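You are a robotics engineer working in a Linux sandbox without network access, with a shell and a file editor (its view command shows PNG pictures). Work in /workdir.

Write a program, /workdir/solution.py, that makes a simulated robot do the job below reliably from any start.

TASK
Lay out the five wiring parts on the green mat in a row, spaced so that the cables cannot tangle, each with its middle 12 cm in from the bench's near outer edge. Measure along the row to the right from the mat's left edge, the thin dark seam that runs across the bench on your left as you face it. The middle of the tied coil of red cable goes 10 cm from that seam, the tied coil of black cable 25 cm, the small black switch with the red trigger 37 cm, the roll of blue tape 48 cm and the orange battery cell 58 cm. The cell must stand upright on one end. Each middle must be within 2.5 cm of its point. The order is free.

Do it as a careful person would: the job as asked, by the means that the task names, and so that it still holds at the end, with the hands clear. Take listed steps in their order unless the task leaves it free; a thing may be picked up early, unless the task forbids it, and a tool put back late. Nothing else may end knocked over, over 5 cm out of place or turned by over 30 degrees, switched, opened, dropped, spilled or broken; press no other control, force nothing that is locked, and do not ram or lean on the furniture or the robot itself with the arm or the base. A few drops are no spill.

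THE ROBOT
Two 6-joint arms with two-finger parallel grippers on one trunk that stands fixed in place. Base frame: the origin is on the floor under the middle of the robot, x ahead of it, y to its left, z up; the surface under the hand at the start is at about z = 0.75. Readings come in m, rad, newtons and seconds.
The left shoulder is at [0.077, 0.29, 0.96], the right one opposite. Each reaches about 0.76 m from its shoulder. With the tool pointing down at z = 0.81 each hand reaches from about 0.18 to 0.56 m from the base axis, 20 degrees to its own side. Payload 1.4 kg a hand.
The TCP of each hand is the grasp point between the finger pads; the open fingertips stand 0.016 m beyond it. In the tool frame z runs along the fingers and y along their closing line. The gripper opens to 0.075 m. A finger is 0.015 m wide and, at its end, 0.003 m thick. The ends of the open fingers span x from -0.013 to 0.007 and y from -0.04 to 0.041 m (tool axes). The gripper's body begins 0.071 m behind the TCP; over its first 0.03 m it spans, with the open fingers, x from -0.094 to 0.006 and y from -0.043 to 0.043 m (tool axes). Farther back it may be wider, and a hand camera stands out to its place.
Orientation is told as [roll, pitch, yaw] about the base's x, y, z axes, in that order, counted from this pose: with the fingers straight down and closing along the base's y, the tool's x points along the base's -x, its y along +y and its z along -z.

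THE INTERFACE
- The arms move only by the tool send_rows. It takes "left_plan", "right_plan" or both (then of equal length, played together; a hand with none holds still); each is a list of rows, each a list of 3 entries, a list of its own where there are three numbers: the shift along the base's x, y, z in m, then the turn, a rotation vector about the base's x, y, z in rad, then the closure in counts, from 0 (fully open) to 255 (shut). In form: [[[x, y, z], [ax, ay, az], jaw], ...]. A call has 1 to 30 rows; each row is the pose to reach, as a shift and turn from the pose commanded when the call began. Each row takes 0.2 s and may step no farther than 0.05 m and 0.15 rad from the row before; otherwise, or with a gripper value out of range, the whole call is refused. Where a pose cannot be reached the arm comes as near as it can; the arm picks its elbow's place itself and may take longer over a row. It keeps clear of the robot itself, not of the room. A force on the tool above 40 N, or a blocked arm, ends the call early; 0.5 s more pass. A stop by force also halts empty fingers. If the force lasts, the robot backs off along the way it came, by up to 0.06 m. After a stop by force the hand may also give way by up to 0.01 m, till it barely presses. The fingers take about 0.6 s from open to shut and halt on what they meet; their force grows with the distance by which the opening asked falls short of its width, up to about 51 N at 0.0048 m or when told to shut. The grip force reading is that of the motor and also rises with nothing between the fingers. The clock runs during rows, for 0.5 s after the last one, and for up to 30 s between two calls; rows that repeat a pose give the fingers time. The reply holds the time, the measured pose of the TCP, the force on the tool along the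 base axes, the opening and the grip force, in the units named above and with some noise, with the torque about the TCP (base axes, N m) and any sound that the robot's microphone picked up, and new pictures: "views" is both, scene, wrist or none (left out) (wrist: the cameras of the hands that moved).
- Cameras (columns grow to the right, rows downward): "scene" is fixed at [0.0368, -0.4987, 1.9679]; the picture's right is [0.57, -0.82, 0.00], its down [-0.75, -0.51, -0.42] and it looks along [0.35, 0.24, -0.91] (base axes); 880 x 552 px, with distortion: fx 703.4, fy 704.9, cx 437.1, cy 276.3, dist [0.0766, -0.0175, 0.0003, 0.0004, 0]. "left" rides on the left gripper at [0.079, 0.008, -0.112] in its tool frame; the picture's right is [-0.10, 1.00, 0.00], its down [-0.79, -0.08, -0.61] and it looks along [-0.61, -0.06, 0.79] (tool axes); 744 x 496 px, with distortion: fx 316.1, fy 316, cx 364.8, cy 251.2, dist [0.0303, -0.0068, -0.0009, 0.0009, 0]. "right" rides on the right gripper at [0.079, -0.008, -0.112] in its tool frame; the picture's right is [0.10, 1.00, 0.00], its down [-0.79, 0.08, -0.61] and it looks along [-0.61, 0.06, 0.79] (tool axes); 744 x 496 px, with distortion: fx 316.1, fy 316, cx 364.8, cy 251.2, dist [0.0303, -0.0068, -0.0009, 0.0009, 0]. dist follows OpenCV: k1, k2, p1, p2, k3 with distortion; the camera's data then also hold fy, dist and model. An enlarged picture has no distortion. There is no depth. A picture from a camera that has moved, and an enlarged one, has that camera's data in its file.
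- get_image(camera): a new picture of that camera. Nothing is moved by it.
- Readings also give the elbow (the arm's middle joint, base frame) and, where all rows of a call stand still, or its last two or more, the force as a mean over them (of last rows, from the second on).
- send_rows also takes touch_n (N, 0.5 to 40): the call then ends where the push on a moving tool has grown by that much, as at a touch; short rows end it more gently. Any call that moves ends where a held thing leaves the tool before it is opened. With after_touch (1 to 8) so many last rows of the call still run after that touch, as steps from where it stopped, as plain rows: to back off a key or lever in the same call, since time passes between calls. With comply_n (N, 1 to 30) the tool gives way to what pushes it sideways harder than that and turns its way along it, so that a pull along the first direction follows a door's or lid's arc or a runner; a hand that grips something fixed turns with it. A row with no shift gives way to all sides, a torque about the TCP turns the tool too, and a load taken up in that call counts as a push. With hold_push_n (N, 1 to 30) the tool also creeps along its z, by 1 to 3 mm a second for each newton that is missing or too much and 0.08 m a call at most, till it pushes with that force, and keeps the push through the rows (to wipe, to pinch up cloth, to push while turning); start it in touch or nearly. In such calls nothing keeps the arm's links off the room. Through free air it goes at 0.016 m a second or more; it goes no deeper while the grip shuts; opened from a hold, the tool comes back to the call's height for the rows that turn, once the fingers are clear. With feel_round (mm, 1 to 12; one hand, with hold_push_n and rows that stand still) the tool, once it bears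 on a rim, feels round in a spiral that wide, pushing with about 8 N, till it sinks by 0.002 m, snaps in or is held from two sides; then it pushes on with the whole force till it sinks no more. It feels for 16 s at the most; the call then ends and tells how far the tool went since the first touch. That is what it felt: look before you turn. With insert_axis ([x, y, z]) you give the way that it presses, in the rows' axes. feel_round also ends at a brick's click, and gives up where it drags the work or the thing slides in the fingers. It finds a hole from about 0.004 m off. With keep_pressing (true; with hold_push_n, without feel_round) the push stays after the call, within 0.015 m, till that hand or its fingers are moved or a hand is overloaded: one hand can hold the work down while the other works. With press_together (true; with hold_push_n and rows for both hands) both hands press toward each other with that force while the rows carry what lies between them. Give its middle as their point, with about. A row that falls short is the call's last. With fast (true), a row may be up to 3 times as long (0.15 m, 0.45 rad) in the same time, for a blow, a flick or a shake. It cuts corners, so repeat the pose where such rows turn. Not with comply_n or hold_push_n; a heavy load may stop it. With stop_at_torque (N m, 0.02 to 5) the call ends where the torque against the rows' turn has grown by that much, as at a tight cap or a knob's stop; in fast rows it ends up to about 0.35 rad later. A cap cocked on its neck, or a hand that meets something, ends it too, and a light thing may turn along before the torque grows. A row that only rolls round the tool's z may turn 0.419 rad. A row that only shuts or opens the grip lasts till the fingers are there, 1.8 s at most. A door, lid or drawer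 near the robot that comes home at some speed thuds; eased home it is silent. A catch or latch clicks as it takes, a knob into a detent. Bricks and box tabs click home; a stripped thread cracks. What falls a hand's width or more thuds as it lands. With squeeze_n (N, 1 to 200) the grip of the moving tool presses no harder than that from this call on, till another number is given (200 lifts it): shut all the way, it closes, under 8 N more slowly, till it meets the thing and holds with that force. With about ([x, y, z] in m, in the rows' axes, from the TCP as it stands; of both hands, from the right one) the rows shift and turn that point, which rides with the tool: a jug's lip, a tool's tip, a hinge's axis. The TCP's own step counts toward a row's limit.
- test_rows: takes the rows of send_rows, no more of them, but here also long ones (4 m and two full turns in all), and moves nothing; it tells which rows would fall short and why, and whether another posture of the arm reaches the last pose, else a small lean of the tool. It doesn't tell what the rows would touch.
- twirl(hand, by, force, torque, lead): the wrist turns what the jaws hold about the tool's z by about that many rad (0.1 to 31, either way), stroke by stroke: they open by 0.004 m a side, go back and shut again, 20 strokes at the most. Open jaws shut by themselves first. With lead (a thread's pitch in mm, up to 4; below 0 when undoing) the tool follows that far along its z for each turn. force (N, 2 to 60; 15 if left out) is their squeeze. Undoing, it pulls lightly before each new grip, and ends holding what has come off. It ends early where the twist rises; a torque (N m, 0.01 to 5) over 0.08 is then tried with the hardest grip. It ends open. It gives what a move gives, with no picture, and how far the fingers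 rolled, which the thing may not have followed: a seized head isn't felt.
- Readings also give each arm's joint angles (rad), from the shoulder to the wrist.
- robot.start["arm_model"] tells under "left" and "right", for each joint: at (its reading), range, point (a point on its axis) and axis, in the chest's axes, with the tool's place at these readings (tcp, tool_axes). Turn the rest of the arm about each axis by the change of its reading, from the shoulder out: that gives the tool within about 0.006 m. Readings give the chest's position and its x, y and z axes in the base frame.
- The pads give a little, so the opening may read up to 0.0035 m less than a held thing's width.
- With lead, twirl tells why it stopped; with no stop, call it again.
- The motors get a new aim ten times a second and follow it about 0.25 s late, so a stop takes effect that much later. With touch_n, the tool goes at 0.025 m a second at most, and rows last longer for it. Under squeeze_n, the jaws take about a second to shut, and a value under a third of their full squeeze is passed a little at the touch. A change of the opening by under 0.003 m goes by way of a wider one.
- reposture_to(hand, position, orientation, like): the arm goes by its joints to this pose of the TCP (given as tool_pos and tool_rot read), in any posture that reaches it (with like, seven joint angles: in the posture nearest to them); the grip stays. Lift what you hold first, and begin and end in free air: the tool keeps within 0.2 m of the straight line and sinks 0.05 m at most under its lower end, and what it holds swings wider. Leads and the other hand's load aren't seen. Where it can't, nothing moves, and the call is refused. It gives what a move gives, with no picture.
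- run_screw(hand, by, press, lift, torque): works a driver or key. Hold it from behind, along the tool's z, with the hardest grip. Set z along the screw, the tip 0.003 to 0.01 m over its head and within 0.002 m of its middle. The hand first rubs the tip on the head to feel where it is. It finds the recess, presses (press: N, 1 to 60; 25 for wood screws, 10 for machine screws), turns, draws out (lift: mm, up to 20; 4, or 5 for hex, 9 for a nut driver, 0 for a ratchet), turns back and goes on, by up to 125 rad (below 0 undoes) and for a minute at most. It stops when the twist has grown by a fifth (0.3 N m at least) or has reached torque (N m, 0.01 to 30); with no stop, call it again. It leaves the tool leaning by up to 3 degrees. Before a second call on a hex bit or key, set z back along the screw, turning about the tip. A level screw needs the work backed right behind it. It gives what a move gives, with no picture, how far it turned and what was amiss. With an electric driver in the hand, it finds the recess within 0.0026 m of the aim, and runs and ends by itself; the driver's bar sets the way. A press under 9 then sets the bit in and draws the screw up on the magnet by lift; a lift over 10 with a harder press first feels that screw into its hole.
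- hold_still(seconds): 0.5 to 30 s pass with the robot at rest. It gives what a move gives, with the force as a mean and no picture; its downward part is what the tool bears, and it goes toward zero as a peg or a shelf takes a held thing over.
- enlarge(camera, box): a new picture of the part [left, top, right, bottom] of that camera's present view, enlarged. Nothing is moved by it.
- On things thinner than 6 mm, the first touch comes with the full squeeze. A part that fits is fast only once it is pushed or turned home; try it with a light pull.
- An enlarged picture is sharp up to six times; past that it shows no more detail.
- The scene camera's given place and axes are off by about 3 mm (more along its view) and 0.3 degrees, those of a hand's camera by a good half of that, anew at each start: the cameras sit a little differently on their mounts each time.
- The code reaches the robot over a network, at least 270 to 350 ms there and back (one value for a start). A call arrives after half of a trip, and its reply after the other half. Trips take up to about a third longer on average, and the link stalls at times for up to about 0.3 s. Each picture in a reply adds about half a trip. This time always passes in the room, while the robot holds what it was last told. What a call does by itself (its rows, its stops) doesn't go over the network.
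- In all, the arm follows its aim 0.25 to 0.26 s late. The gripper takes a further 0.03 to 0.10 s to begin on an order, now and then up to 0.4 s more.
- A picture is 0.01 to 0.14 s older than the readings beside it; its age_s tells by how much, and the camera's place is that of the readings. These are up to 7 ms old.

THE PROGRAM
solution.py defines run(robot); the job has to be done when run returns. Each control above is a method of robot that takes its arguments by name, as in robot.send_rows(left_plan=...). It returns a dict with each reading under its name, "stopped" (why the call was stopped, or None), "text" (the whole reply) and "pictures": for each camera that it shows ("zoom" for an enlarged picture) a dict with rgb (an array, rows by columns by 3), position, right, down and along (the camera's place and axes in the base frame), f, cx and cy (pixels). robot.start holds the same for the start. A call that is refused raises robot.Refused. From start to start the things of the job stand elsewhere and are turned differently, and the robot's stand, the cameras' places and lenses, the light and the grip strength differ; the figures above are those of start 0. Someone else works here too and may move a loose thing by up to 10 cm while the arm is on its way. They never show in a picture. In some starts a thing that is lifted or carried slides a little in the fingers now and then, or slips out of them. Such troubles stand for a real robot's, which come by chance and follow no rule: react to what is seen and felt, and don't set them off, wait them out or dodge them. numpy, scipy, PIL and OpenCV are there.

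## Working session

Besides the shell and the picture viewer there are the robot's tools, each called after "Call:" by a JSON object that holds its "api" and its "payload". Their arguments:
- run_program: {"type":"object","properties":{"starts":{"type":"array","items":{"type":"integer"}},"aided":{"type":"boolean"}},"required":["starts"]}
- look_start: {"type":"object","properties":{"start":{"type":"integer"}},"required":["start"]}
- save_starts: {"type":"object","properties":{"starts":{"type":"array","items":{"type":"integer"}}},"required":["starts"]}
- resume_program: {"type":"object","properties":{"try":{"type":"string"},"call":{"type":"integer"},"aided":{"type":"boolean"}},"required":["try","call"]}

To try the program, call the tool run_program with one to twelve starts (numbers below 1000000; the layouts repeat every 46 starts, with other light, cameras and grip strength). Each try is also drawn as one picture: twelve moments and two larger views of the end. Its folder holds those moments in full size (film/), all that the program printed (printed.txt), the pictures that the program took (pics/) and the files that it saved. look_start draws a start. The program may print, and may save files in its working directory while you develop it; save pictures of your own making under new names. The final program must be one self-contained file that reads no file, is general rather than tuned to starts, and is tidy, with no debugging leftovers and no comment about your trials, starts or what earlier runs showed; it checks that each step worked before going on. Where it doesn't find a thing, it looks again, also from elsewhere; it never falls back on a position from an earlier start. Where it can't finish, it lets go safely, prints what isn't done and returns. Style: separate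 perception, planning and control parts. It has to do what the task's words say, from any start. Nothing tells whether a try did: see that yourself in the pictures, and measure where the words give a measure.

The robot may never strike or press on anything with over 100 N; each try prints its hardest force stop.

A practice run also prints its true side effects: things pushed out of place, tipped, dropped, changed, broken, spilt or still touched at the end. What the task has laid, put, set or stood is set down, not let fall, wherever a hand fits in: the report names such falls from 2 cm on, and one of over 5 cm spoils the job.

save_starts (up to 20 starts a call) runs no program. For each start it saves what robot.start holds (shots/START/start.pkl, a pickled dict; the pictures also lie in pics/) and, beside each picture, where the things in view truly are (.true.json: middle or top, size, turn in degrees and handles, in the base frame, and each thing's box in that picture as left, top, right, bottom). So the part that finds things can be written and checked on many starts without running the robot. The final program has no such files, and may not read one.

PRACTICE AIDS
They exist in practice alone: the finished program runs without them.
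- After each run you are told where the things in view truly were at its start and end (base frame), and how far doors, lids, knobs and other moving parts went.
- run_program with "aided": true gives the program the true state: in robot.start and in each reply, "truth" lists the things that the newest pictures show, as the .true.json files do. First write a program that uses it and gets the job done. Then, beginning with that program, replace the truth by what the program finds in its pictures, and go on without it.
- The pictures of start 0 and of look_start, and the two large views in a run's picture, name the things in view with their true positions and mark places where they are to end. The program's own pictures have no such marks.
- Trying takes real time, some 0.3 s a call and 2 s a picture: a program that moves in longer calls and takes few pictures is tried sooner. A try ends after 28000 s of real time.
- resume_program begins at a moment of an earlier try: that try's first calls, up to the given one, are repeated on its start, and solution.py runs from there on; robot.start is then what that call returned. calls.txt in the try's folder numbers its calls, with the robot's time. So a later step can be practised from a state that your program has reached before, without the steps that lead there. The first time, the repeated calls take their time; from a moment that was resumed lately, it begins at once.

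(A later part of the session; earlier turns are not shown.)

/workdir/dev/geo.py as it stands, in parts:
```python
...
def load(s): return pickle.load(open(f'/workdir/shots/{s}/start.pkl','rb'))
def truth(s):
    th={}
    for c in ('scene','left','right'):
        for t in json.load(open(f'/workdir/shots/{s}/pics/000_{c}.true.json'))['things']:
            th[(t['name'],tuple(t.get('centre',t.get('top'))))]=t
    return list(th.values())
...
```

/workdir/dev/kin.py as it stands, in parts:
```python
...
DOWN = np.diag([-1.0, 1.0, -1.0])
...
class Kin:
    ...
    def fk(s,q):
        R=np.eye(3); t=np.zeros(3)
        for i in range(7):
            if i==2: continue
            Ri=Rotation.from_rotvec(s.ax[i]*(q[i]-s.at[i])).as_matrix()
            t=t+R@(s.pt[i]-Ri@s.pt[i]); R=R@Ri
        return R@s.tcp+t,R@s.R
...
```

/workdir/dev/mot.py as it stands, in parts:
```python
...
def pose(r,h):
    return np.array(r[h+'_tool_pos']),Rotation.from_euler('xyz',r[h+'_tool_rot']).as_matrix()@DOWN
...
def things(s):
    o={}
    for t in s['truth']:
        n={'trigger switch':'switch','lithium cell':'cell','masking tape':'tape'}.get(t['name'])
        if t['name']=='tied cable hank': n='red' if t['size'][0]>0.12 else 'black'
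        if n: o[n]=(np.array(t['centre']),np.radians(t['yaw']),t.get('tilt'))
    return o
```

View /workdir/dev/t1.png

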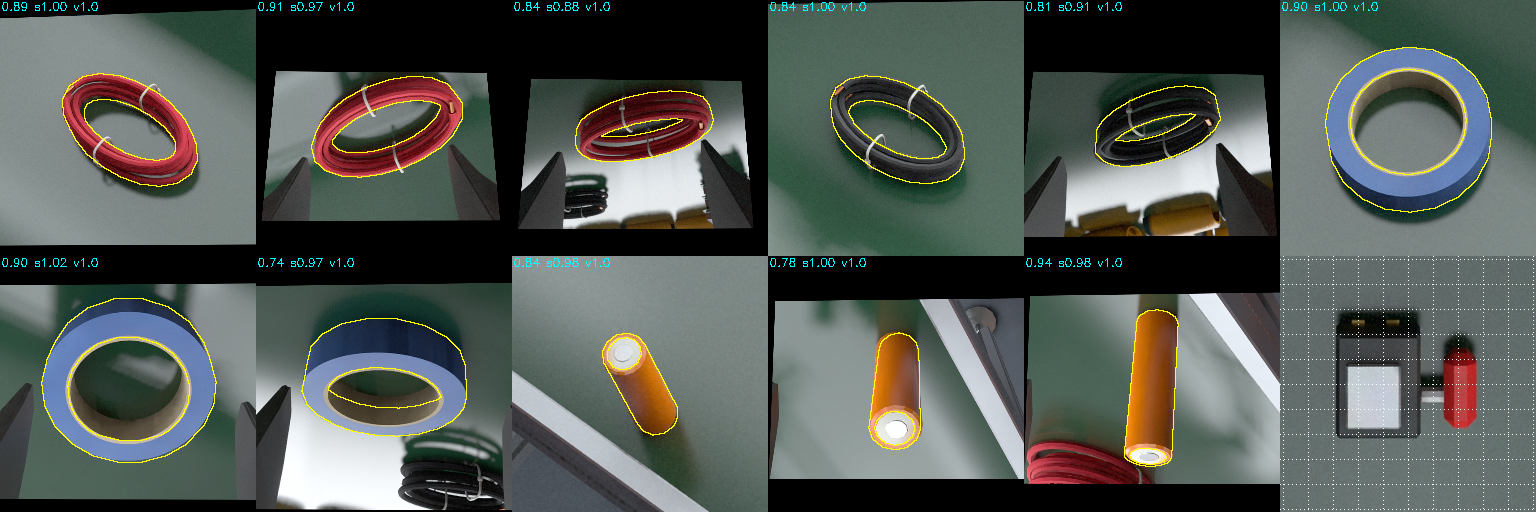

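```bash
cd /workdir/dev; cat > perception.py <<'E'
# ----------------------------------------------------------------------------
# Perception
# ----------------------------------------------------------------------------

# Pixels that the open gripper may cover in the left hand's camera; the right one sees it mirrored.
GRIPPER_OUTLINE = np.array([
    (278, 205), (297, 226), (297, 385), (362, 385), (362, 345), (450, 338), (436, 225), (446, 190), (458, 192),
    (492, 230), (582, 292), (645, 362), (560, 496), (195, 496), (120, 358), (150, 326), (246, 246)])


def colour_maps(rgb, usable):
    """Per-pixel evidence, 0 to 1, for each part's colour; also lightness and green tint."""
    rgb = rgb.astype(np.float32)
    r, g, b = cv2.split(cv2.GaussianBlur(rgb, (0, 0), 0.7))
    warm = (r - np.maximum(g, b)) / (r + 25)
    yellow = (g - b) / (np.abs(r - b) + 8)
    maps = {
        "red": ramp(warm, 0.2, 0.42) * ramp(yellow, 0.2, 0.1),
        "orange": ramp((r - b) / (r + 25), 0.3, 0.55) * ramp(yellow, 0.12, 0.22) * ramp(yellow, 0.72, 0.6),
        "blue": ramp((b - np.maximum(g, r)) / (b + 12), 0.12, 0.28),
        "light": (r + g + b) / 3,
    }
    sharp_tint = g - (r + b) / 2
    r, g, b = cv2.split(cv2.GaussianBlur(rgb, (0, 0), 1.0))
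    tint = g - (r + b) / 2
    mat = (tint > 0.15 * g + 2) & (usable > 0)
    mat_tint, mat_level = (float(np.median(tint[mat])), float(np.median(g[mat]))) if mat.sum() > 500 else (18., 60.)
    dark = ramp(np.maximum(np.maximum(r, g), b), mat_level, 0.75 * mat_level)
    maps["black"] = ramp(tint, 0.5 * mat_tint, 0.2 * mat_tint) * dark * ramp(warm, 0.25, 0.12) * (1 - maps["blue"])
    maps["mat"] = ramp(tint, 0.15 * mat_tint, 0.4 * mat_tint)
    maps["tint"] = sharp_tint / mat_tint
    return maps


class Picture:
    """A camera picture with its colour evidence and the camera's pose."""

    def __init__(self, camera, data, hidden=()):
        self.camera = camera
        self.rgb = np.asarray(data["rgb"])
        self.position = np.array(data["position"], float)
        self.axes = Rotation.from_matrix(np.stack([data["right"], data["down"], data["along"]], 1)).as_matrix()
        self.lens = np.array([[data["f"], 0, data["cx"]], [0, data.get("fy", data["f"]), data["cy"]], [0, 0, 1.]])
        self.distortion = np.array(data.get("dist", np.zeros(5)), float)
        self.usable = np.ones(self.rgb.shape[:2], np.float32)
        if camera in HANDS:
            outline = GRIPPER_OUTLINE if camera == "left" else GRIPPER_OUTLINE * [-1, 1] + [730, 0]
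            cv2.fillPoly(self.usable, [outline.astype(np.int32)], 0)
        for centre, radius in hidden:
            self.hide_ball(centre, radius)
        self.maps = colour_maps(self.rgb, self.usable)

    def hide_ball(self, centre, radius):
        """Mark the pixels that a ball covers as unusable."""
        ray = centre - self.position
        if ray @ self.axes[:, 2] < max(0.4 * np.linalg.norm(ray), radius + 0.02):
            return
        rim = centre + disc(radius, 0) @ frame_along(ray, self.axes[:, 1]).T
        cv2.fillConvexPoly(self.usable, cv2.convexHull(self.project(rim).astype(np.int32)), 0)

    def project(self, points):
        local = (np.asarray(points, float) - self.position) @ self.axes
        depth = np.maximum(local[..., 2], 1e-6)
        x, y = np.clip(local[..., 0] / depth, -2, 2), np.clip(local[..., 1] / depth, -2, 2)
        r2 = np.minimum(x * x + y * y, 3)
        k1, k2, p1, p2, k3 = self.distortion
        gain = 1 + r2 * (k1 + r2 * (k2 + r2 * k3))
        u = (x * gain + 2 * p1 * x * y + p2 * (r2 + 2 * x * x)) * self.lens[0, 0] + self.lens[0, 2]
        v = (y * gain + p1 * (r2 + 2 * y * y) + 2 * p2 * x * y) * self.lens[1, 1] + self.lens[1, 2]
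        return np.stack([np.where(local[..., 2] > 0.01, u, -99), v], -1)

    def bearing(self, points):
        """Directions to points, in the camera's own axes."""
        return unit((np.asarray(points) - self.position) @ self.axes)

    def window(self, points):
        return Window(self, self.project(points))

    def top_view(self, xs, ys, height):
        x, y = np.meshgrid(xs, ys, indexing="ij")
        return self.window(np.stack([x, y, np.full_like(x, height)], -1))


class Window:
    """A picture's maps, resampled at a grid of pixels."""

    def __init__(self, picture, pixels):
        self.picture = picture
        self.u, self.v = np.moveaxis(pixels, -1, 0).astype(np.float32)
        self.usable = self.resample(picture.usable)

    def resample(self, image):
        return cv2.remap(image, self.u, self.v, cv2.INTER_LINEAR)

    def __getitem__(self, name):
        return self.resample(self.picture.maps[name])


@dataclass
class Sighting:
    """A part as one picture shows it."""
    centre: np.ndarray
    yaw: float
    lying: bool
    quality: float
    visible: float
    scale: float

    @property
    def good(self):
        return self.quality > 0.55 and self.visible > 0.55 and 0.75 < self.scale < 1.3


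class Matcher:
    """Fits a part's drawn outline to one picture, near a given place."""

    SIZE = 128

    def __init__(self, picture, part, place, lying=False):
        self.picture, self.part, self.lying = picture, part, lying
        self.start = np.array([place[0], place[1], MAT_Z + part.centre_height(lying)])
        ray = self.start - picture.position
        self.axes = frame_along(ray, picture.axes[:, 1])
        self.focal = self.SIZE / 2 * np.linalg.norm(ray) / (1.5 * part.radius)
        u, v = np.meshgrid(*[(np.arange(self.SIZE) - self.SIZE / 2) / self.focal] * 2)
        self.view = picture.window(picture.position + np.stack([u, v, np.ones_like(u)], -1) @ self.axes.T)
        self.colour = self.view[part.colour] * self.view.usable
        self.gain = cv2.GaussianBlur(self.colour - 0.5 * self.view.usable, (0, 0), 0.8)
        self.light, self.mat = self.view["light"], self.view["mat"]

    def centre(self, guess):
        ray = self.axes @ [guess[0], guess[1], 0] + self.start - self.picture.position
        return self.picture.position + ray * (self.start[2] - self.picture.position[2]) / min(ray[2], -1e-3)

    def draw(self, guess):
        """Paint the part at a guess (two shifts across the view, yaw, scale), far pieces first."""
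        turn = part_axes(guess[2], self.lying) * guess[3]
        offset = self.centre(guess) - self.picture.position
        layers = sorted(self.part.layers, key=lambda layer: -np.linalg.norm(turn @ layer.depth_point + offset))
        canvas = np.zeros((self.SIZE, self.SIZE), np.uint8)
        for layer in layers:
            local = (layer.pieces @ turn.T + offset) @ self.axes
            pixels = local[..., :2] / np.maximum(local[..., 2:], 0.01) * self.focal + self.SIZE / 2
            for piece in np.round(pixels * 16).astype(np.int32):
                cv2.fillConvexPoly(canvas, cv2.convexHull(piece), layer.paint, cv2.LINE_8, 4)
        return canvas

    def overlap(self, canvas):
        """Intersection over union of the part's colour, as drawn and as seen."""
        drawn = (canvas == COLOURED).astype(np.uint8)
        both = float((self.colour * drawn).sum())
        around = float((self.colour * cv2.dilate(drawn, np.ones((11, 11)))).sum())
        return both / (float((drawn * self.view.usable).sum()) + around - both + 1e-6)

    def label_match(self, canvas):
        """How well a pale label on a dark body, neither of them green, explains the picture."""
        body = (canvas >= BODY) & (self.view.usable > 0.5)
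        label = canvas[body] == LABEL
        if not 10 < label.sum() < body.sum() - 10:
            return 0.0
        light = self.light[body]
        contrast = (light[label].mean() - light.mean()) * np.sqrt(label.mean() / (1 - label.mean()))
        return float(contrast / (light.std() + 3) - 0.4 * self.mat[body].mean())

    def score(self, guess):
        canvas = self.draw(guess)
        if self.part.labelled:
            return 0.4 * self.overlap(canvas) + 0.6 * self.label_match(canvas)
        return cv2.sumElems(self.gain * canvas)[0]

    def fit(self, yaws):
        """Best match, starting from the best of the given yaws."""
        directed = self.part.directed or self.lying
        guess = max(([0, 0, yaw, 1] for yaw in (yaws if directed else [0.0])), key=self.score)
        guess = climb(self.score, guess, [0.006, 0.006, 0.2 * directed, 0.06])
        canvas = self.draw(guess)
        quality = self.score(guess) if self.part.labelled else self.overlap(canvas)
        visible = float(((canvas > 0) * self.view.usable).sum()) / max(np.count_nonzero(canvas), 1)
        return Sighting(self.centre(guess), guess[2], self.lying, quality, visible, guess[3])


def colour_spots(picture, part, xs, ys, count=3):
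    """Places where a patch of the part's colour and of about its size stands out in the top view."""
    view = picture.top_view(xs, ys, MAT_Z + part.centre_height(False))
    colour = view[part.colour] * view.usable
    cell = xs[1] - xs[0]
    width = part.spot_size / cell
    response = cv2.GaussianBlur(colour, (0, 0), 0.4 * width) - 0.9 * cv2.GaussianBlur(colour, (0, 0), 0.8 * width)
    spots = []
    for _ in range(count):
        _, peak, _, (j, i) = cv2.minMaxLoc(response)
        if peak < 0.06:
            break
        spots.append(np.array([xs[i], ys[j]]))
        cv2.circle(response, (j, i), int(max(0.6 * width, 0.03 / cell)), 0, -1)
    return spots


def match_at(picture, part, spot):
    """Fit the part to the patch of its colour at a spot."""
    if part.labelled:
        trials = [(spot - (yaw_matrix(yaw) @ TRIGGER)[:2], yaw) for yaw in np.arange(0, 2 * np.pi, np.pi / 10)]
        place, yaw = max(trials, key=lambda t: Matcher(picture, part, t[0]).score([0, 0, t[1], 1]))
        return Matcher(picture, part, place).fit([yaw])
    yaws = np.arange(0, np.pi, np.pi / 8)
    found = Matcher(picture, part, spot).fit(yaws)
    if np.linalg.norm(found.centre[:2] - spot) > 0.012:
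        found = Matcher(picture, part, found.centre).fit(yaws)
    if part.topples:
        fallen = Matcher(picture, part, meet_height(picture.position, found.centre, MAT_Z + CELL_RADIUS), True)
        fallen = fallen.fit(yaws)
        if fallen.good and fallen.quality > found.quality + 0.08:
            return fallen
    return found


def find_part(picture, part, xs, ys, allowed=lambda sighting: True):
    """The best sighting of a part in the region spanned by xs and ys, or None."""
    best = None
    for spot in colour_spots(picture, part, xs, ys):
        found = match_at(picture, part, spot)
        if found.good and allowed(found) and (best is None or found.quality > best.quality):
            best = found
            if best.quality > 0.72:
                break
    return best


def find_edge(picture, near, far):
    """Two points of the bench's near outer edge, where its pale strip ends, or None."""
    cell = 0.001
    xs, ys = np.arange(near - 0.08, far + 0.08, cell), np.arange(-0.8, 0.8, 0.008)
    view = picture.top_view(xs, ys, MAT_Z)
    light, mat = np.log(view["light"] + 15), view["mat"]

    def band(image, start, end):
        """Mean over the rows from start to end, counted from each row."""
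        return np.roll(uniform_filter1d(image, end - start, axis=0), -(start + end) // 2, 0)

    x, y = np.meshgrid(xs, ys, indexing="ij")
    distance = np.sqrt((x - picture.position[0]) ** 2 + (y - picture.position[1]) ** 2 +
                       (MAT_Z - picture.position[2]) ** 2)
    whole = (band(view.usable, -12, 26) > 0.99) & (distance < 0.0026 * picture.lens[0, 0])
    step = band(light, 0, 4) - band(light, -4, 0)
    strip = np.minimum(band(light, 3, 9) - band(light, -10, -4), 0.35 + band(light, 3, 9) - band(light, 18, 26))
    evidence = ramp(strip, 0.2, 0.6) * whole * (0.5 + band(mat, 18, 50) - band(mat, -30, -6))
    evidence[:30], evidence[-50:] = 0, 0

    columns = np.arange(len(ys))
    best = (0, None)
    for slope in np.arange(-0.2, 0.2, 0.005):
        shear = np.float32([[1, 0, 0], [slope * 0.008 / cell, 1, slope * ys[0] / cell]])
        votes = cv2.warpAffine(evidence.astype(np.float32), shear, evidence.shape[::-1],
                               flags=cv2.WARP_INVERSE_MAP | cv2.INTER_LINEAR).sum(1)
        if votes.max() > best[0]:
            best = (votes.max(), votes.argmax() + slope * ys / cell)
    if best[0] < 15:
        return None
    rows = np.clip(np.round(best[1]).astype(int), 8, len(xs) - 9)
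    columns = columns[evidence[rows, columns] > 0.3]
    around = rows[columns][None] + np.arange(-7, 8)[:, None]
    x = xs[rows[columns] - 7 + step[around, columns].argmax(0)] - cell / 2
    y = ys[columns]
    keep = np.ones(len(x), bool)
    for tolerance in (0.005, 0.003, 0.002):
        if keep.sum() < 12:
            return None
        line = np.polyfit(y[keep], x[keep], 1)
        keep = np.abs(np.polyval(line, y) - x) < tolerance
    if keep.sum() < 12:
        return None
    ends = np.percentile(y[keep], [15, 85])
    return np.stack([np.polyval(line, ends), ends, [MAT_Z, MAT_Z]], 1)


def find_loops(picture, xs, ys):
    """Middles of the flat loops of green wire that are wholly in view."""
    cell = xs[1] - xs[0]
    view = picture.top_view(xs, ys, MAT_Z + 0.002)
    ridge = cv2.morphologyEx(view["tint"], cv2.MORPH_TOPHAT, round_kernel(0.014 / cell))
    wire = ((ridge > 0.4) & (view["tint"] > 1.0) & (view.usable > 0.9)).astype(np.uint8)
    wire = cv2.morphologyEx(wire, cv2.MORPH_CLOSE, round_kernel(0.02 / cell))
    wire = cv2.morphologyEx(wire, cv2.MORPH_OPEN, round_kernel(0.006 / cell))
    covered = np.maximum(1 - view.usable, np.maximum(view["red"], view["black"]))
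    loops = []
    for contour in cv2.findContours(wire, cv2.RETR_EXTERNAL, cv2.CHAIN_APPROX_SIMPLE)[0]:
        hull = cv2.convexHull(contour)
        moments = cv2.moments(hull)
        diameter = 2 * cell * np.sqrt(moments["m00"] / np.pi)
        if not 0.75 * LOOP_DIAMETER < diameter < 1.3 * LOOP_DIAMETER:
            continue
        j, i = moments["m10"] / moments["m00"], moments["m01"] / moments["m00"]
        area = cv2.dilate(cv2.fillConvexPoly(np.zeros_like(wire), hull, 1), round_kernel(0.008 / cell))
        roundness = diameter / cell / 2 / cv2.minEnclosingCircle(hull)[1]
        at_border = area[0].any() or area[-1].any() or area[:, 0].any() or area[:, -1].any()
        if roundness > 0.8 and not at_border and covered[area > 0].mean() < 0.03:
            loops.append(np.array([xs[0] + i * cell, ys[0] + j * cell, MAT_Z + 0.002]))
    return loops

E
cat > head.py <<'E'
from dataclasses import dataclass, field

import cv2
import numpy as np
from scipy.ndimage import uniform_filter1d
from scipy.spatial.transform import Rotation

HANDS = ("left", "right")
MAT_Z = 0.75
UP = np.array([0.0, 0.0, 1.0])
DOWN_POSE = np.diag([-1.0, 1.0, -1.0])

# ----------------------------------------------------------------------------
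# Small geometry helpers
# ----------------------------------------------------------------------------


def unit(vectors):
    vectors = np.asarray(vectors, float)
    return vectors / np.maximum(np.linalg.norm(vectors, axis=-1, keepdims=True), 1e-12)


def ramp(values, zero, one):
    return np.clip((values - zero) / (one - zero), 0, 1)


def wrap(angle, period=2 * np.pi):
    return (angle + period / 2) % period - period / 2


def yaw_matrix(angle):
    c, s = np.cos(angle), np.sin(angle)
    return np.array([[c, -s, 0], [s, c, 0], [0, 0, 1.0]])


def frame_along(direction, down):
    """Camera axes (as columns) that look along a direction."""
    z = unit(direction)
    x = unit(np.cross(down, z))
    return np.stack([x, np.cross(z, x), z], 1)


def meet_height(origin, through, height):
    """Where the line from origin through a point reaches a height."""
    return origin + (through - origin) * (height - origin[2]) / (through[2] - origin[2])


def round_kernel(diameter):
    size = int(diameter) | 1
    return cv2.getStructuringElement(cv2.MORPH_ELLIPSE, (size, size))


def climb(score, start, steps, rounds=5):
    """Maximise a score by pattern search with halving steps."""
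    best, steps = np.array(start, float), np.array(steps, float)
    top = score(best)
    for _ in range(rounds):
        for _ in range(6):
            before = top
            for move in np.diag(steps)[steps != 0]:
                for trial in (best + move, best - move):
                    value = score(trial)
                    if value > top:
                        best, top = trial, value
                        break
            if top == before:
                break
        steps = steps / 2
    return best


def box(xs, ys, zs):
    return np.array([(x, y, z) for x in xs for y in ys for z in zs], float)


def disc(radius, height, corners=16):
    angles = np.linspace(0, 2 * np.pi, corners, endpoint=False)
    return np.stack([radius * np.cos(angles), radius * np.sin(angles), np.full(corners, float(height))], 1)


def ellipse(a, b, angles):
    """Points of a level ellipse and the outward normals there."""
    c, s, zero = np.cos(angles), np.sin(angles), np.zeros_like(angles)
    return np.stack([a * c, b * s, zero], -1), unit(np.stack([b * c, a * s, zero], -1))


# ----------------------------------------------------------------------------
# The job: the parts, their points and the bench's landmarks
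# ----------------------------------------------------------------------------

ROW_DEPTH = 0.12
CELL_RADIUS = 0.009
TRIGGER = np.array([0.033, 0.003, 0.0])
LOOP_DIAMETER = 0.105
COLOURED, BODY, LABEL = 1, 2, 3


@dataclass
class Layer:
    """Convex pieces of a part that are painted alike; depth_point sets the order of painting."""
    paint: int
    pieces: np.ndarray
    depth_point: tuple = (0.0, 0.0, 0.0)


@dataclass
class Part:
    name: str
    colour: str
    from_seam: float
    height: float
    radius: float
    spot_size: float
    layers: list
    wall: tuple = None
    directed: bool = False
    labelled: bool = False
    topples: bool = False

    def centre_height(self, lying):
        return CELL_RADIUS if lying else self.height / 2


def part_axes(yaw, lying):
    """A part's own axes; a lying cell has its length along the yaw."""
    return yaw_matrix(yaw) @ np.array([[0, 0, 1.0], [0, 1, 0], [-1, 0, 0]]) if lying else yaw_matrix(yaw)


def coil_layers(a, b):
    points, normals = ellipse(a, b, np.linspace(0, 2 * np.pi, 21))
    section = np.array([(out * side, up * end) for out, up in ((0.0062, 0.008), (0.002, 0.0125))
                        for side in (-1, 1) for end in (-1, 1)])
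    rings = points[:, None] + normals[:, None] * section[:, :1] + UP * section[:, 1:]
    return [Layer(COLOURED, np.concatenate([rings[:-1], rings[1:]], 1))]


def drum_layers(radius, height, bare_radius):
    """A coloured cylinder whose ends are bare in the middle."""
    ends = [Layer(0, disc(bare_radius, z)[None], (0, 0, z)) for z in (-height / 2, height / 2)]
    return [Layer(COLOURED, np.vstack([disc(radius, -height / 2), disc(radius, height / 2)])[None])] + ends


SWITCH_LAYERS = [
    Layer(BODY, box((-0.017, 0.017), (-0.021, 0.021), (-0.009, 0.009))[None]),
    Layer(LABEL, box((-0.0124, 0.0084), (-0.0078, 0.017), (0.0102,))[None], (0, 0, 0.01)),
    Layer(COLOURED, TRIGGER + np.vstack([box((-0.0065, 0.0065), (-0.011, 0.011), (-0.003, 0.003)),
                                         box((-0.003, 0.003), (-0.015, 0.015), (-0.003, 0.003)),
                                         box((-0.003, 0.003), (-0.011, 0.011), (-0.0065, 0.0065))])[None], TRIGGER)]

RED = Part("red coil", "red", 0.10, 0.030, 0.064, 0.08, coil_layers(0.055, 0.028), (0.055, 0.028), directed=True)
BLACK = Part("black coil", "black", 0.25, 0.030, 0.057, 0.075, coil_layers(0.048, 0.0255), (0.048, 0.0255),
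             directed=True)
SWITCH = Part("switch", "red", 0.37, 0.018, 0.042, 0.018, SWITCH_LAYERS, directed=True, labelled=True)
TAPE = Part("tape", "blue", 0.48, 0.020, 0.046, 0.08, drum_layers(0.045, 0.02, 0.032), (0.0375, 0.0375))
CELL = Part("cell", "orange", 0.58, 0.065, 0.034, 0.025, drum_layers(CELL_RADIUS, 0.065, 0.007), topples=True)
PARTS = (RED, BLACK, SWITCH, TAPE, CELL)

E
cat > t9.py <<'E'
import pickle,sys,time
exec(open('head.py').read()+open('perception.py').read())
from mot import things
NM={'red':RED,'black':BLACK,'switch':SWITCH,'tape':TAPE,'cell':CELL}
out=[]; tiles=[]; t0=time.time()
for s in (0,2,8,13):
    L=pickle.load(open(f'../runs/005_start{s}/log.pkl','rb')); T=things(L[0])
    m=[t for t in L[0]['truth'] if 'mat' in t['name']][0]['top']; ex=m[0]-.25; sy=m[1]+.581
    for k,r in enumerate(L):
        for cam,d in r['pictures'].items():
            p=Picture(cam,d); o=dict(s=s,k=k,cam=cam,pos=p.position,axes=p.axes,ex=ex,sy=sy,T=T,obs={},r={a:b for a,b in r.items() if a not in('pictures','truth')})
            for n,part in NM.items():
                c=T[n][0]; f=find_part(p,part,np.arange(c[0]-.13,c[0]+.13,.003),np.arange(c[1]-.13,c[1]+.13,.003))
                if f: o['obs'][n]=(p.bearing(f.centre),f.centre,f.yaw,f.quality,f.visible,f.scale,f.lying)
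            e=find_edge(p,0.2,0.4); o['edge']=None if e is None else p.bearing(e); o['edgew']=e
            lo=find_loops(p,np.arange(ex,ex+.42,.0015),np.arange(sy-.1,sy+.42,.0015)); o['loops']=[(p.bearing(l),l) for l in lo]
            out.append(o)
print((time.time()-t0)/len(out)); pickle.dump(out,open('obs.pkl','wb'))
for n in NM:
    a=np.array([[*(o['obs'][n][1]-o['T'][n][0])[:2]*1000,np.degrees(wrap(o['obs'][n][2]-o['T'][n][1],np.pi if n!='switch' else 2*np.pi)),*o['obs'][n][3:]] for o in out if n in o['obs']],float)
    print(n,len(a),'\n',np.percentile(a,[0,10,50,90,100],axis=0).T.round(2).tolist())
print('edges',sum(o['edge'] is not None for o in out),'loops',sum(len(o['loops']) for o in out),len(out))
print(np.round([(o['edgew'][:,0]-o['ex'])*1000 for o in out if o['edge'] is not None]).astype(int).tolist())
E
python3 t9.py
```

```text
0.13447797840291803
red 86 
 [[-48.25, -31.01, -4.72, 12.49, 83.27], [-34.71, -13.12, 9.45, 28.69, 110.04], [-13.91, -6.09, 0.0, 5.52, 11.46], [0.81, 0.86, 0.89, 0.9, 0.92], [0.55, 0.71, 1.0, 1.0, 1.0], [0.9, 0.95, 1.01, 1.1, 1.27], [0.0, 0.0, 0.0, 0.0, 0.0]]
black 82 
 [[-92.29, -49.17, -5.06, 38.63, 79.8], [-27.05, -12.08, 19.46, 47.03, 82.66], [-67.5, -8.45, 0.0, 16.22, 31.39], [0.56, 0.7, 0.81, 0.86, 0.9], [0.55, 0.62, 1.0, 1.0, 1.0], [0.77, 0.87, 0.96, 1.11, 1.18], [0.0, 0.0, 0.0, 0.0, 0.0]]
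switch 66 
 [[-50.95, -20.1, 4.06, 19.8, 35.42], [-48.21, -14.33, 7.26, 29.99, 69.79], [-12.45, -0.85, 2.26, 7.73, 13.84], [0.55, 0.71, 0.81, 0.87, 0.89], [0.66, 0.84, 1.0, 1.0, 1.0], [0.84, 0.89, 1.0, 1.03, 1.11], [0.0, 0.0, 0.0, 0.0, 0.0]]
tape 87 
 [[-68.13, -33.33, 1.31, 21.51, 40.51], [-19.31, -11.38, 12.76, 36.28, 65.2], [-57.0, -57.0, -6.0, 86.0, 86.0], [0.57, 0.72, 0.83, 0.89, 0.92], [0.56, 0.72, 1.0, 1.0, 1.0], [0.8, 0.9, 1.01, 1.06, 1.13], [0.0, 0.0, 0.0, 0.0, 0.0]]
cell 81 
 [[-38.11, -22.65, 1.54, 11.74, 36.89], [-22.97, -8.94, 8.47, 35.0, 53.68], [-60.0, -60.0, -46.0, 2.0, 2.0], [0.62, 0.77, 0.83, 0.88, 0.92], [0.58, 0.97, 1.0, 1.0, 1.0], [0.76, 0.88, 0.98, 1.03, 1.12], [0.0, 0.0, 0.0, 0.0, 0.0]]
edges 88 loops 51 132
[[-4, -5], [-3, 3], [-30, -16], [-4, -5], [-19, -7], [-28, -14], [-24, -8], [-21, -9], [-43, -15], [-32, -2], [-34, -17], [-5, 2], [4, 12], [0, 4], [1, 7], [-6, 0], [-5, 1], [6, 18], [-6, -2], [-8, -12], [9, 3], [4, -20], [-8, -13], [17, -26], [8, -7], [7, -8], [2, -11], [10, -9], [0, -4], [29, -5], [109, 105], [0, -6], [7, -13], [7, -13], [-1, 3], [0, 1], [8, 2], [7, 2], [3, -3], [4, 0], [10, 5], [6, -1], [2, -2], [-3, -4], [-9, 12], [15, -12], [-3, -4], [9, -14], [18, 1], [16, -1], [10, -3], [25, 3], [10, 5], [29, -3], [17, 7], [18, -1], [19, 2], [-12, 5], [4, 3], [-14, 4], [3, 24], [-6, 7], [-3, -7], [4, 10], [-4, 20], [5, 16], [-1, -2], [-5, -6], [22, 1], [-1, -18], [-5, -8], [36, -20], [18, -11], [6, -16], [4, -14], [5, -21], [-6, -10], [39, -14], [-6, -13], [16, -17], [30, 7], [1, -6], [11, 6], [6, -8], [22, -4], [22, 0], [7, -15], [18, 3]]
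```

```bash
cd /workdir/dev; cat > t10.py <<'E'
import pickle,numpy as np
from scipy.optimize import least_squares
from kin import *
from geo import load
np.set_printoptions(precision=1,suppress=True,linewidth=170)
O=pickle.load(open('obs.pkl','rb'))
LOOPS=np.array([(0.261,0.100),(0.135,0.189),(0.276,0.254)])
def joints(k,q):
    R=np.eye(3); t=np.zeros(3); A=[];P=[]
    for i in (0,1,3,4,5,6):
        A.append(R@k.ax[i]); P.append(R@k.pt[i]+t)
        Ri=Rotation.from_rotvec(k.ax[i]*(q[i]-k.at[i])).as_matrix(); t=t+R@(k.pt[i]-Ri@k.pt[i]); R=R@Ri
    return np.array(A),np.array(P)
def res(o,w,t,loops=False):
    # w: rotation about TCP, t: TCP shift (base frame)
    D=Rotation.from_rotvec(w).as_matrix(); pos=o['tcp']+t+D@(o['pos']-o['tcp']); ax=D@o['axes']; r=[]
    for n,v in o['obs'].items():
        if v[4]<0.9 or v[3]<0.7: continue
        c=o['T'][n][0].copy(); c[2]=v[1][2]
        r+=list(np.cross(unit((c-pos)@ax),v[0]))
    if o['edge'] is not None and abs(o['edgew'][0,0]-o['ex'])<.08:
        n=unit(np.cross([0,1,0],np.array([o['ex'],0,.75])-pos)); r+=list(o['edge']@ax.T@n)
    return np.array(r)
if __name__=='__main__':
  for s in (0,2,8,13):
    for h in('left','right'):
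        k=Kin(load(s)['arm_model'][h],np.array([0,0,.96]))
        os_=[o for o in O if o['s']==s and o['cam']==h]
        for o in os_:
            o['tcp']=np.array(o['r'][h+'_tool_pos']); o['R']=Rotation.from_euler('xyz',o['r'][h+'_tool_rot']).as_matrix()@DOWN
            A,P=joints(k,o['r'][h+'_joint angles']); o['Jw']=A.T; o['Jt']=np.cross(A,o['tcp']-P).T
        def mA(x,o): return o['R']@x[:3],o['R']@x[3:6]
        def mB(x,o): return o['Jw']@x[:6],o['Jt']@x[:6]
        def mC(x,o): a,b=mB(x,o); c,d=mA(x[6:],o); return a+c,b+d
        def mD(x,o): a,b=mC(x,o); return a,b+x[12:15]
        out=[]
        for m,pr in((mA,[.1]*3+[.03]*3),(mB,[.1]*6),(mC,[.05]*6+[.05]*3+[.005]*3),(mD,[.05]*6+[.05]*3+[.01]*3+[.01]*3)):
            f=lambda x:np.concatenate([res(o,*m(x,o))/.004 for o in os_]+[x/pr])
            x=least_squares(f,np.zeros(len(pr)),loss='soft_l1').x; r=f(x)[:-len(pr)]*.004
            out.append('%s %.2f'%(m.__name__,np.degrees(r.std())))
            if m is mA: xa=x
            if m is mC: xc=x
        print(s,h,out,'A',np.degrees(xa[:3]),xa[3:]*1000,'C',np.degrees(xc[:9]),xc[9:]*1000)
        T=np.array([mD(x,o)[1] for o in os_])*1000; print('     tcp err mean',T.mean(0),'sd',T.std(0))
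E
python3 t10.py
```

```text
0 left ['mA 0.81', 'mB 0.36', 'mC 0.25', 'mD 0.13'] A [ 1.2 -4.  -2.8] [-4.3 -2.9  1.8] C [ 1.7  0.6 -2.1 -1.   1.3  1.6  0.6 -2.1 -2.7] [13.2  0.2  0.1]
     tcp err mean [-2.1 -4.4  6.4] sd [2.8 6.3 3.3]
0 right ['mA 0.37', 'mB 0.14', 'mC 0.09', 'mD 0.08'] A [-2.5 -0.9 -0.9] [ 0.2 -0.7  3.2] C [-0.6  0.4  0.3 -1.  -2.2 -1.2 -0.1 -0.6 -0.5] [-0.7 -1.4 -2. ]
     tcp err mean [ 1.7  0.9 -1.7] sd [1.2 0.8 0.6]
2 left ['mA 0.64', 'mB 0.30', 'mC 0.19', 'mD 0.12'] A [-1.6 -3.2  2.9] [-3.1 -8.1 -3.1] C [ 1.5 -0.3  0.2 -2.7  1.5 -0.5 -0.1 -0.9  1. ] [ 9.9 -1.3 -2.1]
     tcp err mean [-2.5 -3.7  5. ] sd [2.  4.3 1.8]
2 right ['mA 0.57', 'mB 0.36', 'mC 0.30', 'mD 0.11'] A [0.5 3.5 0.7] [-4.3 -2.1 -1.8] C [-0.7  1.4 -0.2  1.1 -0.1  0.1  0.1  0.6  0.1] [-7.2 -0.3 -3.9]
     tcp err mean [ 2.1 -3.4 -5.6] sd [1.6 3.6 2.6]
8 left ['mA 0.20', 'mB 0.21', 'mC 0.17', 'mD 0.16'] A [0.2 0.  2.7] [ 0.2  0.7 -3.7] C [ 0.1  0.4  0.  -0.3 -0.4 -1.1 -0.2  0.1  1.5] [-0.3  1.3 -6.3]
     tcp err mean [ 0.1 -0.1  3.5] sd [1.4 0.4 0.8]
8 right ['mA 0.92', 'mB 0.46', 'mC 0.35', 'mD 0.14'] A [ 5.   1.6 -1. ] [ 2.5  3.6 -7.2] C [-0.1  1.1 -0.2  1.9  2.6 -0.6  0.5  0.3 -0.6] [-9.8  1.9 -1. ]
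     tcp err mean [ 2.8 -4.8 -5. ] sd [3.1 3.7 2.8]
13 left ['mA 0.95', 'mB 0.31', 'mC 0.27', 'mD 0.10'] A [-3.9 -4.3  4.3] [-6.5 -8.8  0.7] C [ 2.9 -0.6  0.  -2.7  4.4 -0.8 -0.  -0.6  0.9] [ 6.8 -1.2 -3.2]
     tcp err mean [ 0.5 -4.5  5.5] sd [3.3 6.7 3.5]
13 right ['mA 0.75', 'mB 0.37', 'mC 0.24', 'mD 0.09'] A [1.5 4.4 1.9] [  1.  -12.7 -20.8] C [-1.2  1.1  0.5  1.6 -0.2  0.6  0.6  0.9  1.1] [ -6.2  -1.1 -14.9]
     tcp err mean [-2.5 -8.2  3. ] sd [3.2 5.  4.3]
```

```bash
cd /workdir/dev; cat > t11.py <<'E'
from t10 import *
for s in (0,2,8,13):
    for h in('left','right'):
        k=Kin(load(s)['arm_model'][h],np.array([0,0,.96]))
        os_=[o for o in O if o['s']==s and o['cam']==h]
        for o in os_:
            o['tcp']=np.array(o['r'][h+'_tool_pos']); o['R']=Rotation.from_euler('xyz',o['r'][h+'_tool_rot']).as_matrix()@DOWN
            o['q']=np.array(o['r'][h+'_joint angles']); o['f0']=k.fk(o['q'])
            A,P=joints(k,o['q']); com=[(P[1]+P[2])/2,(P[2]+P[3])/2,(P[4]+o['tcp'])/2]; mass=[1.5,1.0,1.2]; first=[1,2,5]
            o['tau']=np.array([sum(A[j]@np.cross(c-P[j],[0,0,-9.8*m]) for c,m,f in zip(com,mass,first) if j<=f) for j in range(6)])
        def mE(x,o):
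            dq=x[:6]+(x[15:21]*o['tau'] if len(x)>15 else 0)
            q=o['q'].copy(); q[[0,1,3,4,5,6]]+=dq; p,R=k.fk(q)
            D=R@o['f0'][1].T; M=Rotation.from_rotvec(o['R']@x[9:12]).as_matrix()
            cam=o['pos']-o['tcp']
            return Rotation.from_matrix(D@M).as_rotvec(),p-o['f0'][0]+x[6:9]+o['R']@x[12:15]+cam-M@cam
        for pr in ([.05]*6+[.02]*3+[.004]*3+[.002]*3,[.05]*6+[.02]*3+[.004]*3+[.002]*3+[.001,.003,.003,.01,.01,.01]):
            f=lambda x:np.concatenate([res(o,*mE(x,o))/.002 for o in os_]+[x/pr])
            x=least_squares(f,np.zeros(len(pr)),loss='soft_l1').x; r=f(x)[:-len(pr)]*.002
            T=np.array([mE(x,o)[1] for o in os_])*1000
            print(s,h,'%.3f'%np.degrees(r.std()),'dq',np.degrees(x[:6]),'b',x[6:9]*1e3,'m',np.degrees(x[9:12]),x[12:15]*1e3,np.degrees(x[15:])*10,'start',T[0])
E
python3 t11.py
```

```text
0 left 0.132 dq [ 0.4  1.  -1.2 -3.3  0.6  2.8] b [-15.8   2.2   0.6] m [ 0.1 -0.7 -0.1] [ 2.6  1.8 -4.9] [] start [-0.8 -8.3  3.7]
0 left 0.124 dq [ 0.3 -0.1 -0.2 -3.6  0.5  2.7] b [-14.3   1.7  -2.2] m [-0.1 -0.3 -0. ] [ 1.9  1.1 -6.7] [ 0.   0.6 -1.   0.4  9.   1. ] start [-0.6 -7.7  3.5]
0 right 0.080 dq [-0.7  0.1  0.1 -0.7 -2.2 -1.8] b [-1.1 -1.3 -3.6] m [-0.1 -0.5 -0. ] [-0.7 -0.2 -1.8] [] start [ 1.7  1.4 -1.4]
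0 right 0.076 dq [-0.7 -0.9  0.5 -0.9 -2.2 -1.8] b [-0.8 -0.8 -4.9] m [-0.  -0.3 -0. ] [-1.5  0.  -1.8] [-0.   0.5 -0.   0.8  2.4  1.5] start [ 1.2  1.2 -1.7]
2 left 0.124 dq [ 0.8  0.5 -0.9 -2.4  1.4 -2.3] b [-11.5  -2.2  -1.3] m [-0.1 -0.4 -0. ] [ 3.7  1.1 -4.8] [] start [-5.9 -9.9  3.1]
2 left 0.119 dq [ 0.8 -0.4 -0.3 -2.7  1.3 -2.4] b [-10.4  -2.7  -2.1] m [-0.1 -0.1 -0. ] [ 3.6  0.8 -4.3] [-0.   0.4 -0.2  0.5  9.1 -0.4] start [-5.4 -9.3  2.7]
2 right 0.111 dq [ 0.1 -0.3  0.4  2.9  0.2  1. ] b [15.5  0.2 -8.5] m [-0.  -0.8  0. ] [ 1.8 -0.1 -1.5] [] start [ 1.9 -2.7 -3.8]
2 right 0.103 dq [ 0.2 -1.5  1.2  2.8  0.2  1.1] b [15.5 -0.2 -9.2] m [ 0.  -0.5 -0. ] [0.4 0.5 0.3] [ 0.   0.7 -1.1  3.3 -0.2  2.8] start [ 1.2 -2.9 -4.4]
8 left 0.164 dq [ 0.1  0.4  0.1 -0.  -0.3 -2.5] b [ 2.7 -1.6  1.7] m [-0.1 -0.1  0. ] [ 1.5  0.2 -4.8] [] start [ 0.4 -0.2  4.5]
8 left 0.165 dq [ 0.1  0.6  0.1 -0.  -0.3 -2.5] b [ 2.6 -1.5  2.7] m [-0.1 -0.1  0. ] [ 1.8  0.3 -4.1] [-0.  -0.1 -0.3  0.9  0.5  0.4] start [ 0.3 -0.4  4.6]
8 right 0.146 dq [ 0.7 -0.8  1.2  2.7  3.4 -0.3] b [17.3  6.2 -8.8] m [-0.1 -0.6  0. ] [ 1.9 -0.4 -2.7] [] start [ 4.6 -7.3 -5. ]
8 right 0.127 dq [ 0.9 -2.4  1.8  3.2  3.4 -0.2] b [ 17.4   4.9 -11.4] m [-0.1 -0.3 -0. ] [ 0.2  0.7 -0.8] [ 0.   1.1 -1.6  3.5 -4.   2.5] start [ 3.  -8.4 -5.4]
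13 left 0.106 dq [ 1.8  0.6 -0.9 -2.8  4.6 -2.7] b [-13.3  -7.4   0.9] m [ 0.4 -0.4 -0. ] [ 1.7  4.  -2.6] [] start [ 0.6 -7.3  1.8]
13 left 0.096 dq [ 1.7 -0.2  0.2 -3.   4.4 -2.9] b [-12.4  -7.6  -2.3] m [ 0.3 -0.1 -0. ] [ 1.3  3.1 -4.4] [ 0.   0.4 -1.8  0.9  8.2  1.9] start [ 0.8 -6.9  1.3]
13 right 0.087 dq [-0.1  0.1  0.2  3.5  0.4  2.8] b [16.1 -0.1 -6.8] m [ 0.  -0.2  0. ] [  3.9  -1.3 -11.9] [] start [-0.6 -8.4  6.4]
13 right 0.083 dq [ 0.  -0.9  0.7  3.1  0.5  2.9] b [15.4 -0.  -2.5] m [ 0. -0.  0.] [ 2.8 -1.3 -6.3] [-0.   0.5  0.4  4.9  2.   0.8] start [-1.7 -8.6  5.5]
```

```bash
cd /workdir/dev
cat > t12.py <<'E'
from t10 import *
import cv2
np.set_printoptions(precision=4)
LP={0:[],1:[],2:[]}; FK=[]
for s in (0,2,8,13):
    for h in('left','right'):
        k=Kin(load(s)['arm_model'][h],np.array([0,0,.96]))
        os_=[o for o in O if o['s']==s and o['cam']==h]
        for o in os_:
            o['tcp']=np.array(o['r'][h+'_tool_pos']); o['R']=Rotation.from_euler('xyz',o['r'][h+'_tool_rot']).as_matrix()@DOWN
            o['q']=np.array(o['r'][h+'_joint angles']); o['f0']=k.fk(o['q']); FK.append(o['f0'][0]-o['tcp'])
            o['e']=o['edge']; o['edge']=None
        def mE(x,o):
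            q=o['q'].copy(); q[[0,1,3,4,5,6]]+=x[:6]; p,R=k.fk(q)
            D=R@o['f0'][1].T; M=Rotation.from_rotvec(o['R']@x[9:12]).as_matrix(); cam=o['pos']-o['tcp']
            return Rotation.from_matrix(D@M).as_rotvec(),p-o['f0'][0]+x[6:9]+o['R']@x[12:15]+cam-M@cam
        pr=[.05]*6+[.02]*3+[.004]*3+[.003]*3
        f=lambda x:np.concatenate([res(o,*mE(x,o))/.002 for o in os_]+[x/pr])
        x=least_squares(f,np.zeros(len(pr)),loss='soft_l1').x; E=[]
        for o in os_:
            w,t=mE(x,o); D=Rotation.from_rotvec(w).as_matrix(); pos=o['tcp']+t+D@(o['pos']-o['tcp']); ax=D@o['axes']
            hit=lambda b,z:pos+(ax@b)*(z-pos[2])/(ax@b)[2]
            for b,_ in o['loops']:
                p=hit(b,.752)[:2]-[o['ex'],o['sy']]; i=np.argmin(np.linalg.norm(LOOPS-p,axis=1)); LP[i].append(p)
            if o['e'] is not None: E+=[hit(b,.75)[0]-o['ex'] for b in o['e']]
        print(s,h,'edge bias',np.percentile(E,[10,50,90]))
for i in LP: print(i,len(LP[i]),np.median(LP[i],0),np.std(LP[i],0))
print('fk err',np.abs(FK).max(0),np.std(FK,0))
# fingertips
exec(open('head.py').read()+open('perception.py').read())
from geo import truth
TP={'left':[],'right':[]}
for s in range(20):
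    d=load(s)
    for h in TP:
        p=Picture(h,d['pictures'][h]); R=Rotation.from_euler('xyz',d[h+'_tool_rot']).as_matrix()@DOWN; t=np.array(d[h+'_tool_pos'])
        m=((p.maps['mat']<.5)&(p.maps['light']<70)).astype(np.uint8); m=cv2.morphologyEx(m,cv2.MORPH_OPEN,np.ones((1,3)))
        row=[]
        for sg in(-1,1):
            u,v=p.project(t+R@[0.0,sg*.039,.016]).astype(int); w=m[v-25:v+30,u-25:u+25]
            n,lab,st,_=cv2.connectedComponentsWithStats(w); i=1+np.argmax(st[1:,4]); top=st[i,1]
            row+=[u-25+np.nonzero(lab[top+1:top+4]==i)[1].mean(),v-25+top]
        TP[h].append(row)
for h in TP:
    a=np.array(TP[h]); print(h,np.median(a,0),np.percentile(a,[10,90],axis=0).round(0).tolist())
    p=Picture(h,d['pictures'][h]); R=Rotation.from_euler('xyz',d[h+'_tool_rot']).as_matrix()@DOWN; t=np.array(d[h+'_tool_pos'])
    for uv in np.median(a,0).reshape(2,2):
        n=cv2.undistortPoints(uv.reshape(1,1,2),p.lens,p.distortion)[0,0]; r=R.T@p.axes@[*n,1]; c=R.T@(p.position-t); print(c,c+r*(.016-c[2])/r[2])
# shelf: lines in top views
A={'top':[],'bot':[]}
for s in (0,3,6,7,8,9,10,11,12,13,14,16,18,19,2):
    d=load(s); p=Picture('scene',d['pictures']['scene']); ex=[t for t in truth(s) if 'mat' in t['name']][0]['top'][0]-.25
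    xs=np.arange(ex+.3,ex+.8,.001); v=p.top_view(xs,np.arange(-.55,-.35,.004),.75); l=np.median(v['light'],1); m=np.median(v['mat'],1)
    i=np.argmax(l[4:]-l[:-4])+2; j=i-5
    while j>0 and m[j]<.5: j-=1
    c=p.position
    A['top'].append((c[0]-ex,c[2],xs[i]-ex))
    if c[0]-ex<.25 and s not in(0,3,7): A['bot'].append((c[0]-ex,c[2],xs[j]-ex))
for n,a in A.items():
    a=np.array(a); k=(a[:,2]-a[:,0])/(a[:,1]-.75); f=lambda x:a[:,0]+k*(a[:,1]-x[1])-x[0]
    r=least_squares(f,[.4,1.1],loss='cauchy',f_scale=.005); print(n,r.x,(r.fun*1000).round(0))
E
python3 t12.py
```

```text
0 left edge bias [-0.0027 -0.0001  0.002 ]
0 right edge bias [-0.0008  0.0001  0.0007]
2 left edge bias [-0.0031  0.0011  0.0033]
2 right edge bias [-0.0017 -0.0002  0.0015]
8 left edge bias [-0.0039 -0.0002  0.0018]
8 right edge bias [-0.0035 -0.0014  0.0001]
13 left edge bias [-0.0013  0.0006  0.002 ]
13 right edge bias [-0.0004  0.0003  0.0009]
0 25 [0.264  0.1038] [0.004  0.0029]
1 10 [0.1384 0.1927] [0.0015 0.0009]
2 14 [0.2754 0.2567] [0.0024 0.0039]
fk err [0.0007 0.0006 0.001 ] [0.0003 0.0002 0.0003]
left [280.1522 216.     451.3333 200.5   ] [[278.0, 212.0, 447.0, 197.0], [283.0, 219.0, 455.0, 203.0]]
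[ 0.0783  0.0079 -0.1123] [ 0.0043 -0.0393  0.016 ]
[ 0.0783  0.0079 -0.1123] [0.0048 0.0403 0.016 ]
right [277.9769 201.     448.85   215.5   ] [[276.0, 198.0, 447.0, 213.0], [282.0, 203.0, 452.0, 218.0]]
[ 0.0791 -0.0076 -0.1122] [ 0.0052 -0.0402  0.016 ]
[ 0.0791 -0.0076 -0.1122] [0.0053 0.0392 0.016 ]
top [0.3791 1.1384] [  -4.   -5.    5.    6. -124.    5.    1.   -5.    1.   -9.   -0.    2.    2.  -37.   -3.]
bot [0.374 1.094] [  6. 217.   3.  -3.   0.  -4.  -0.]
```

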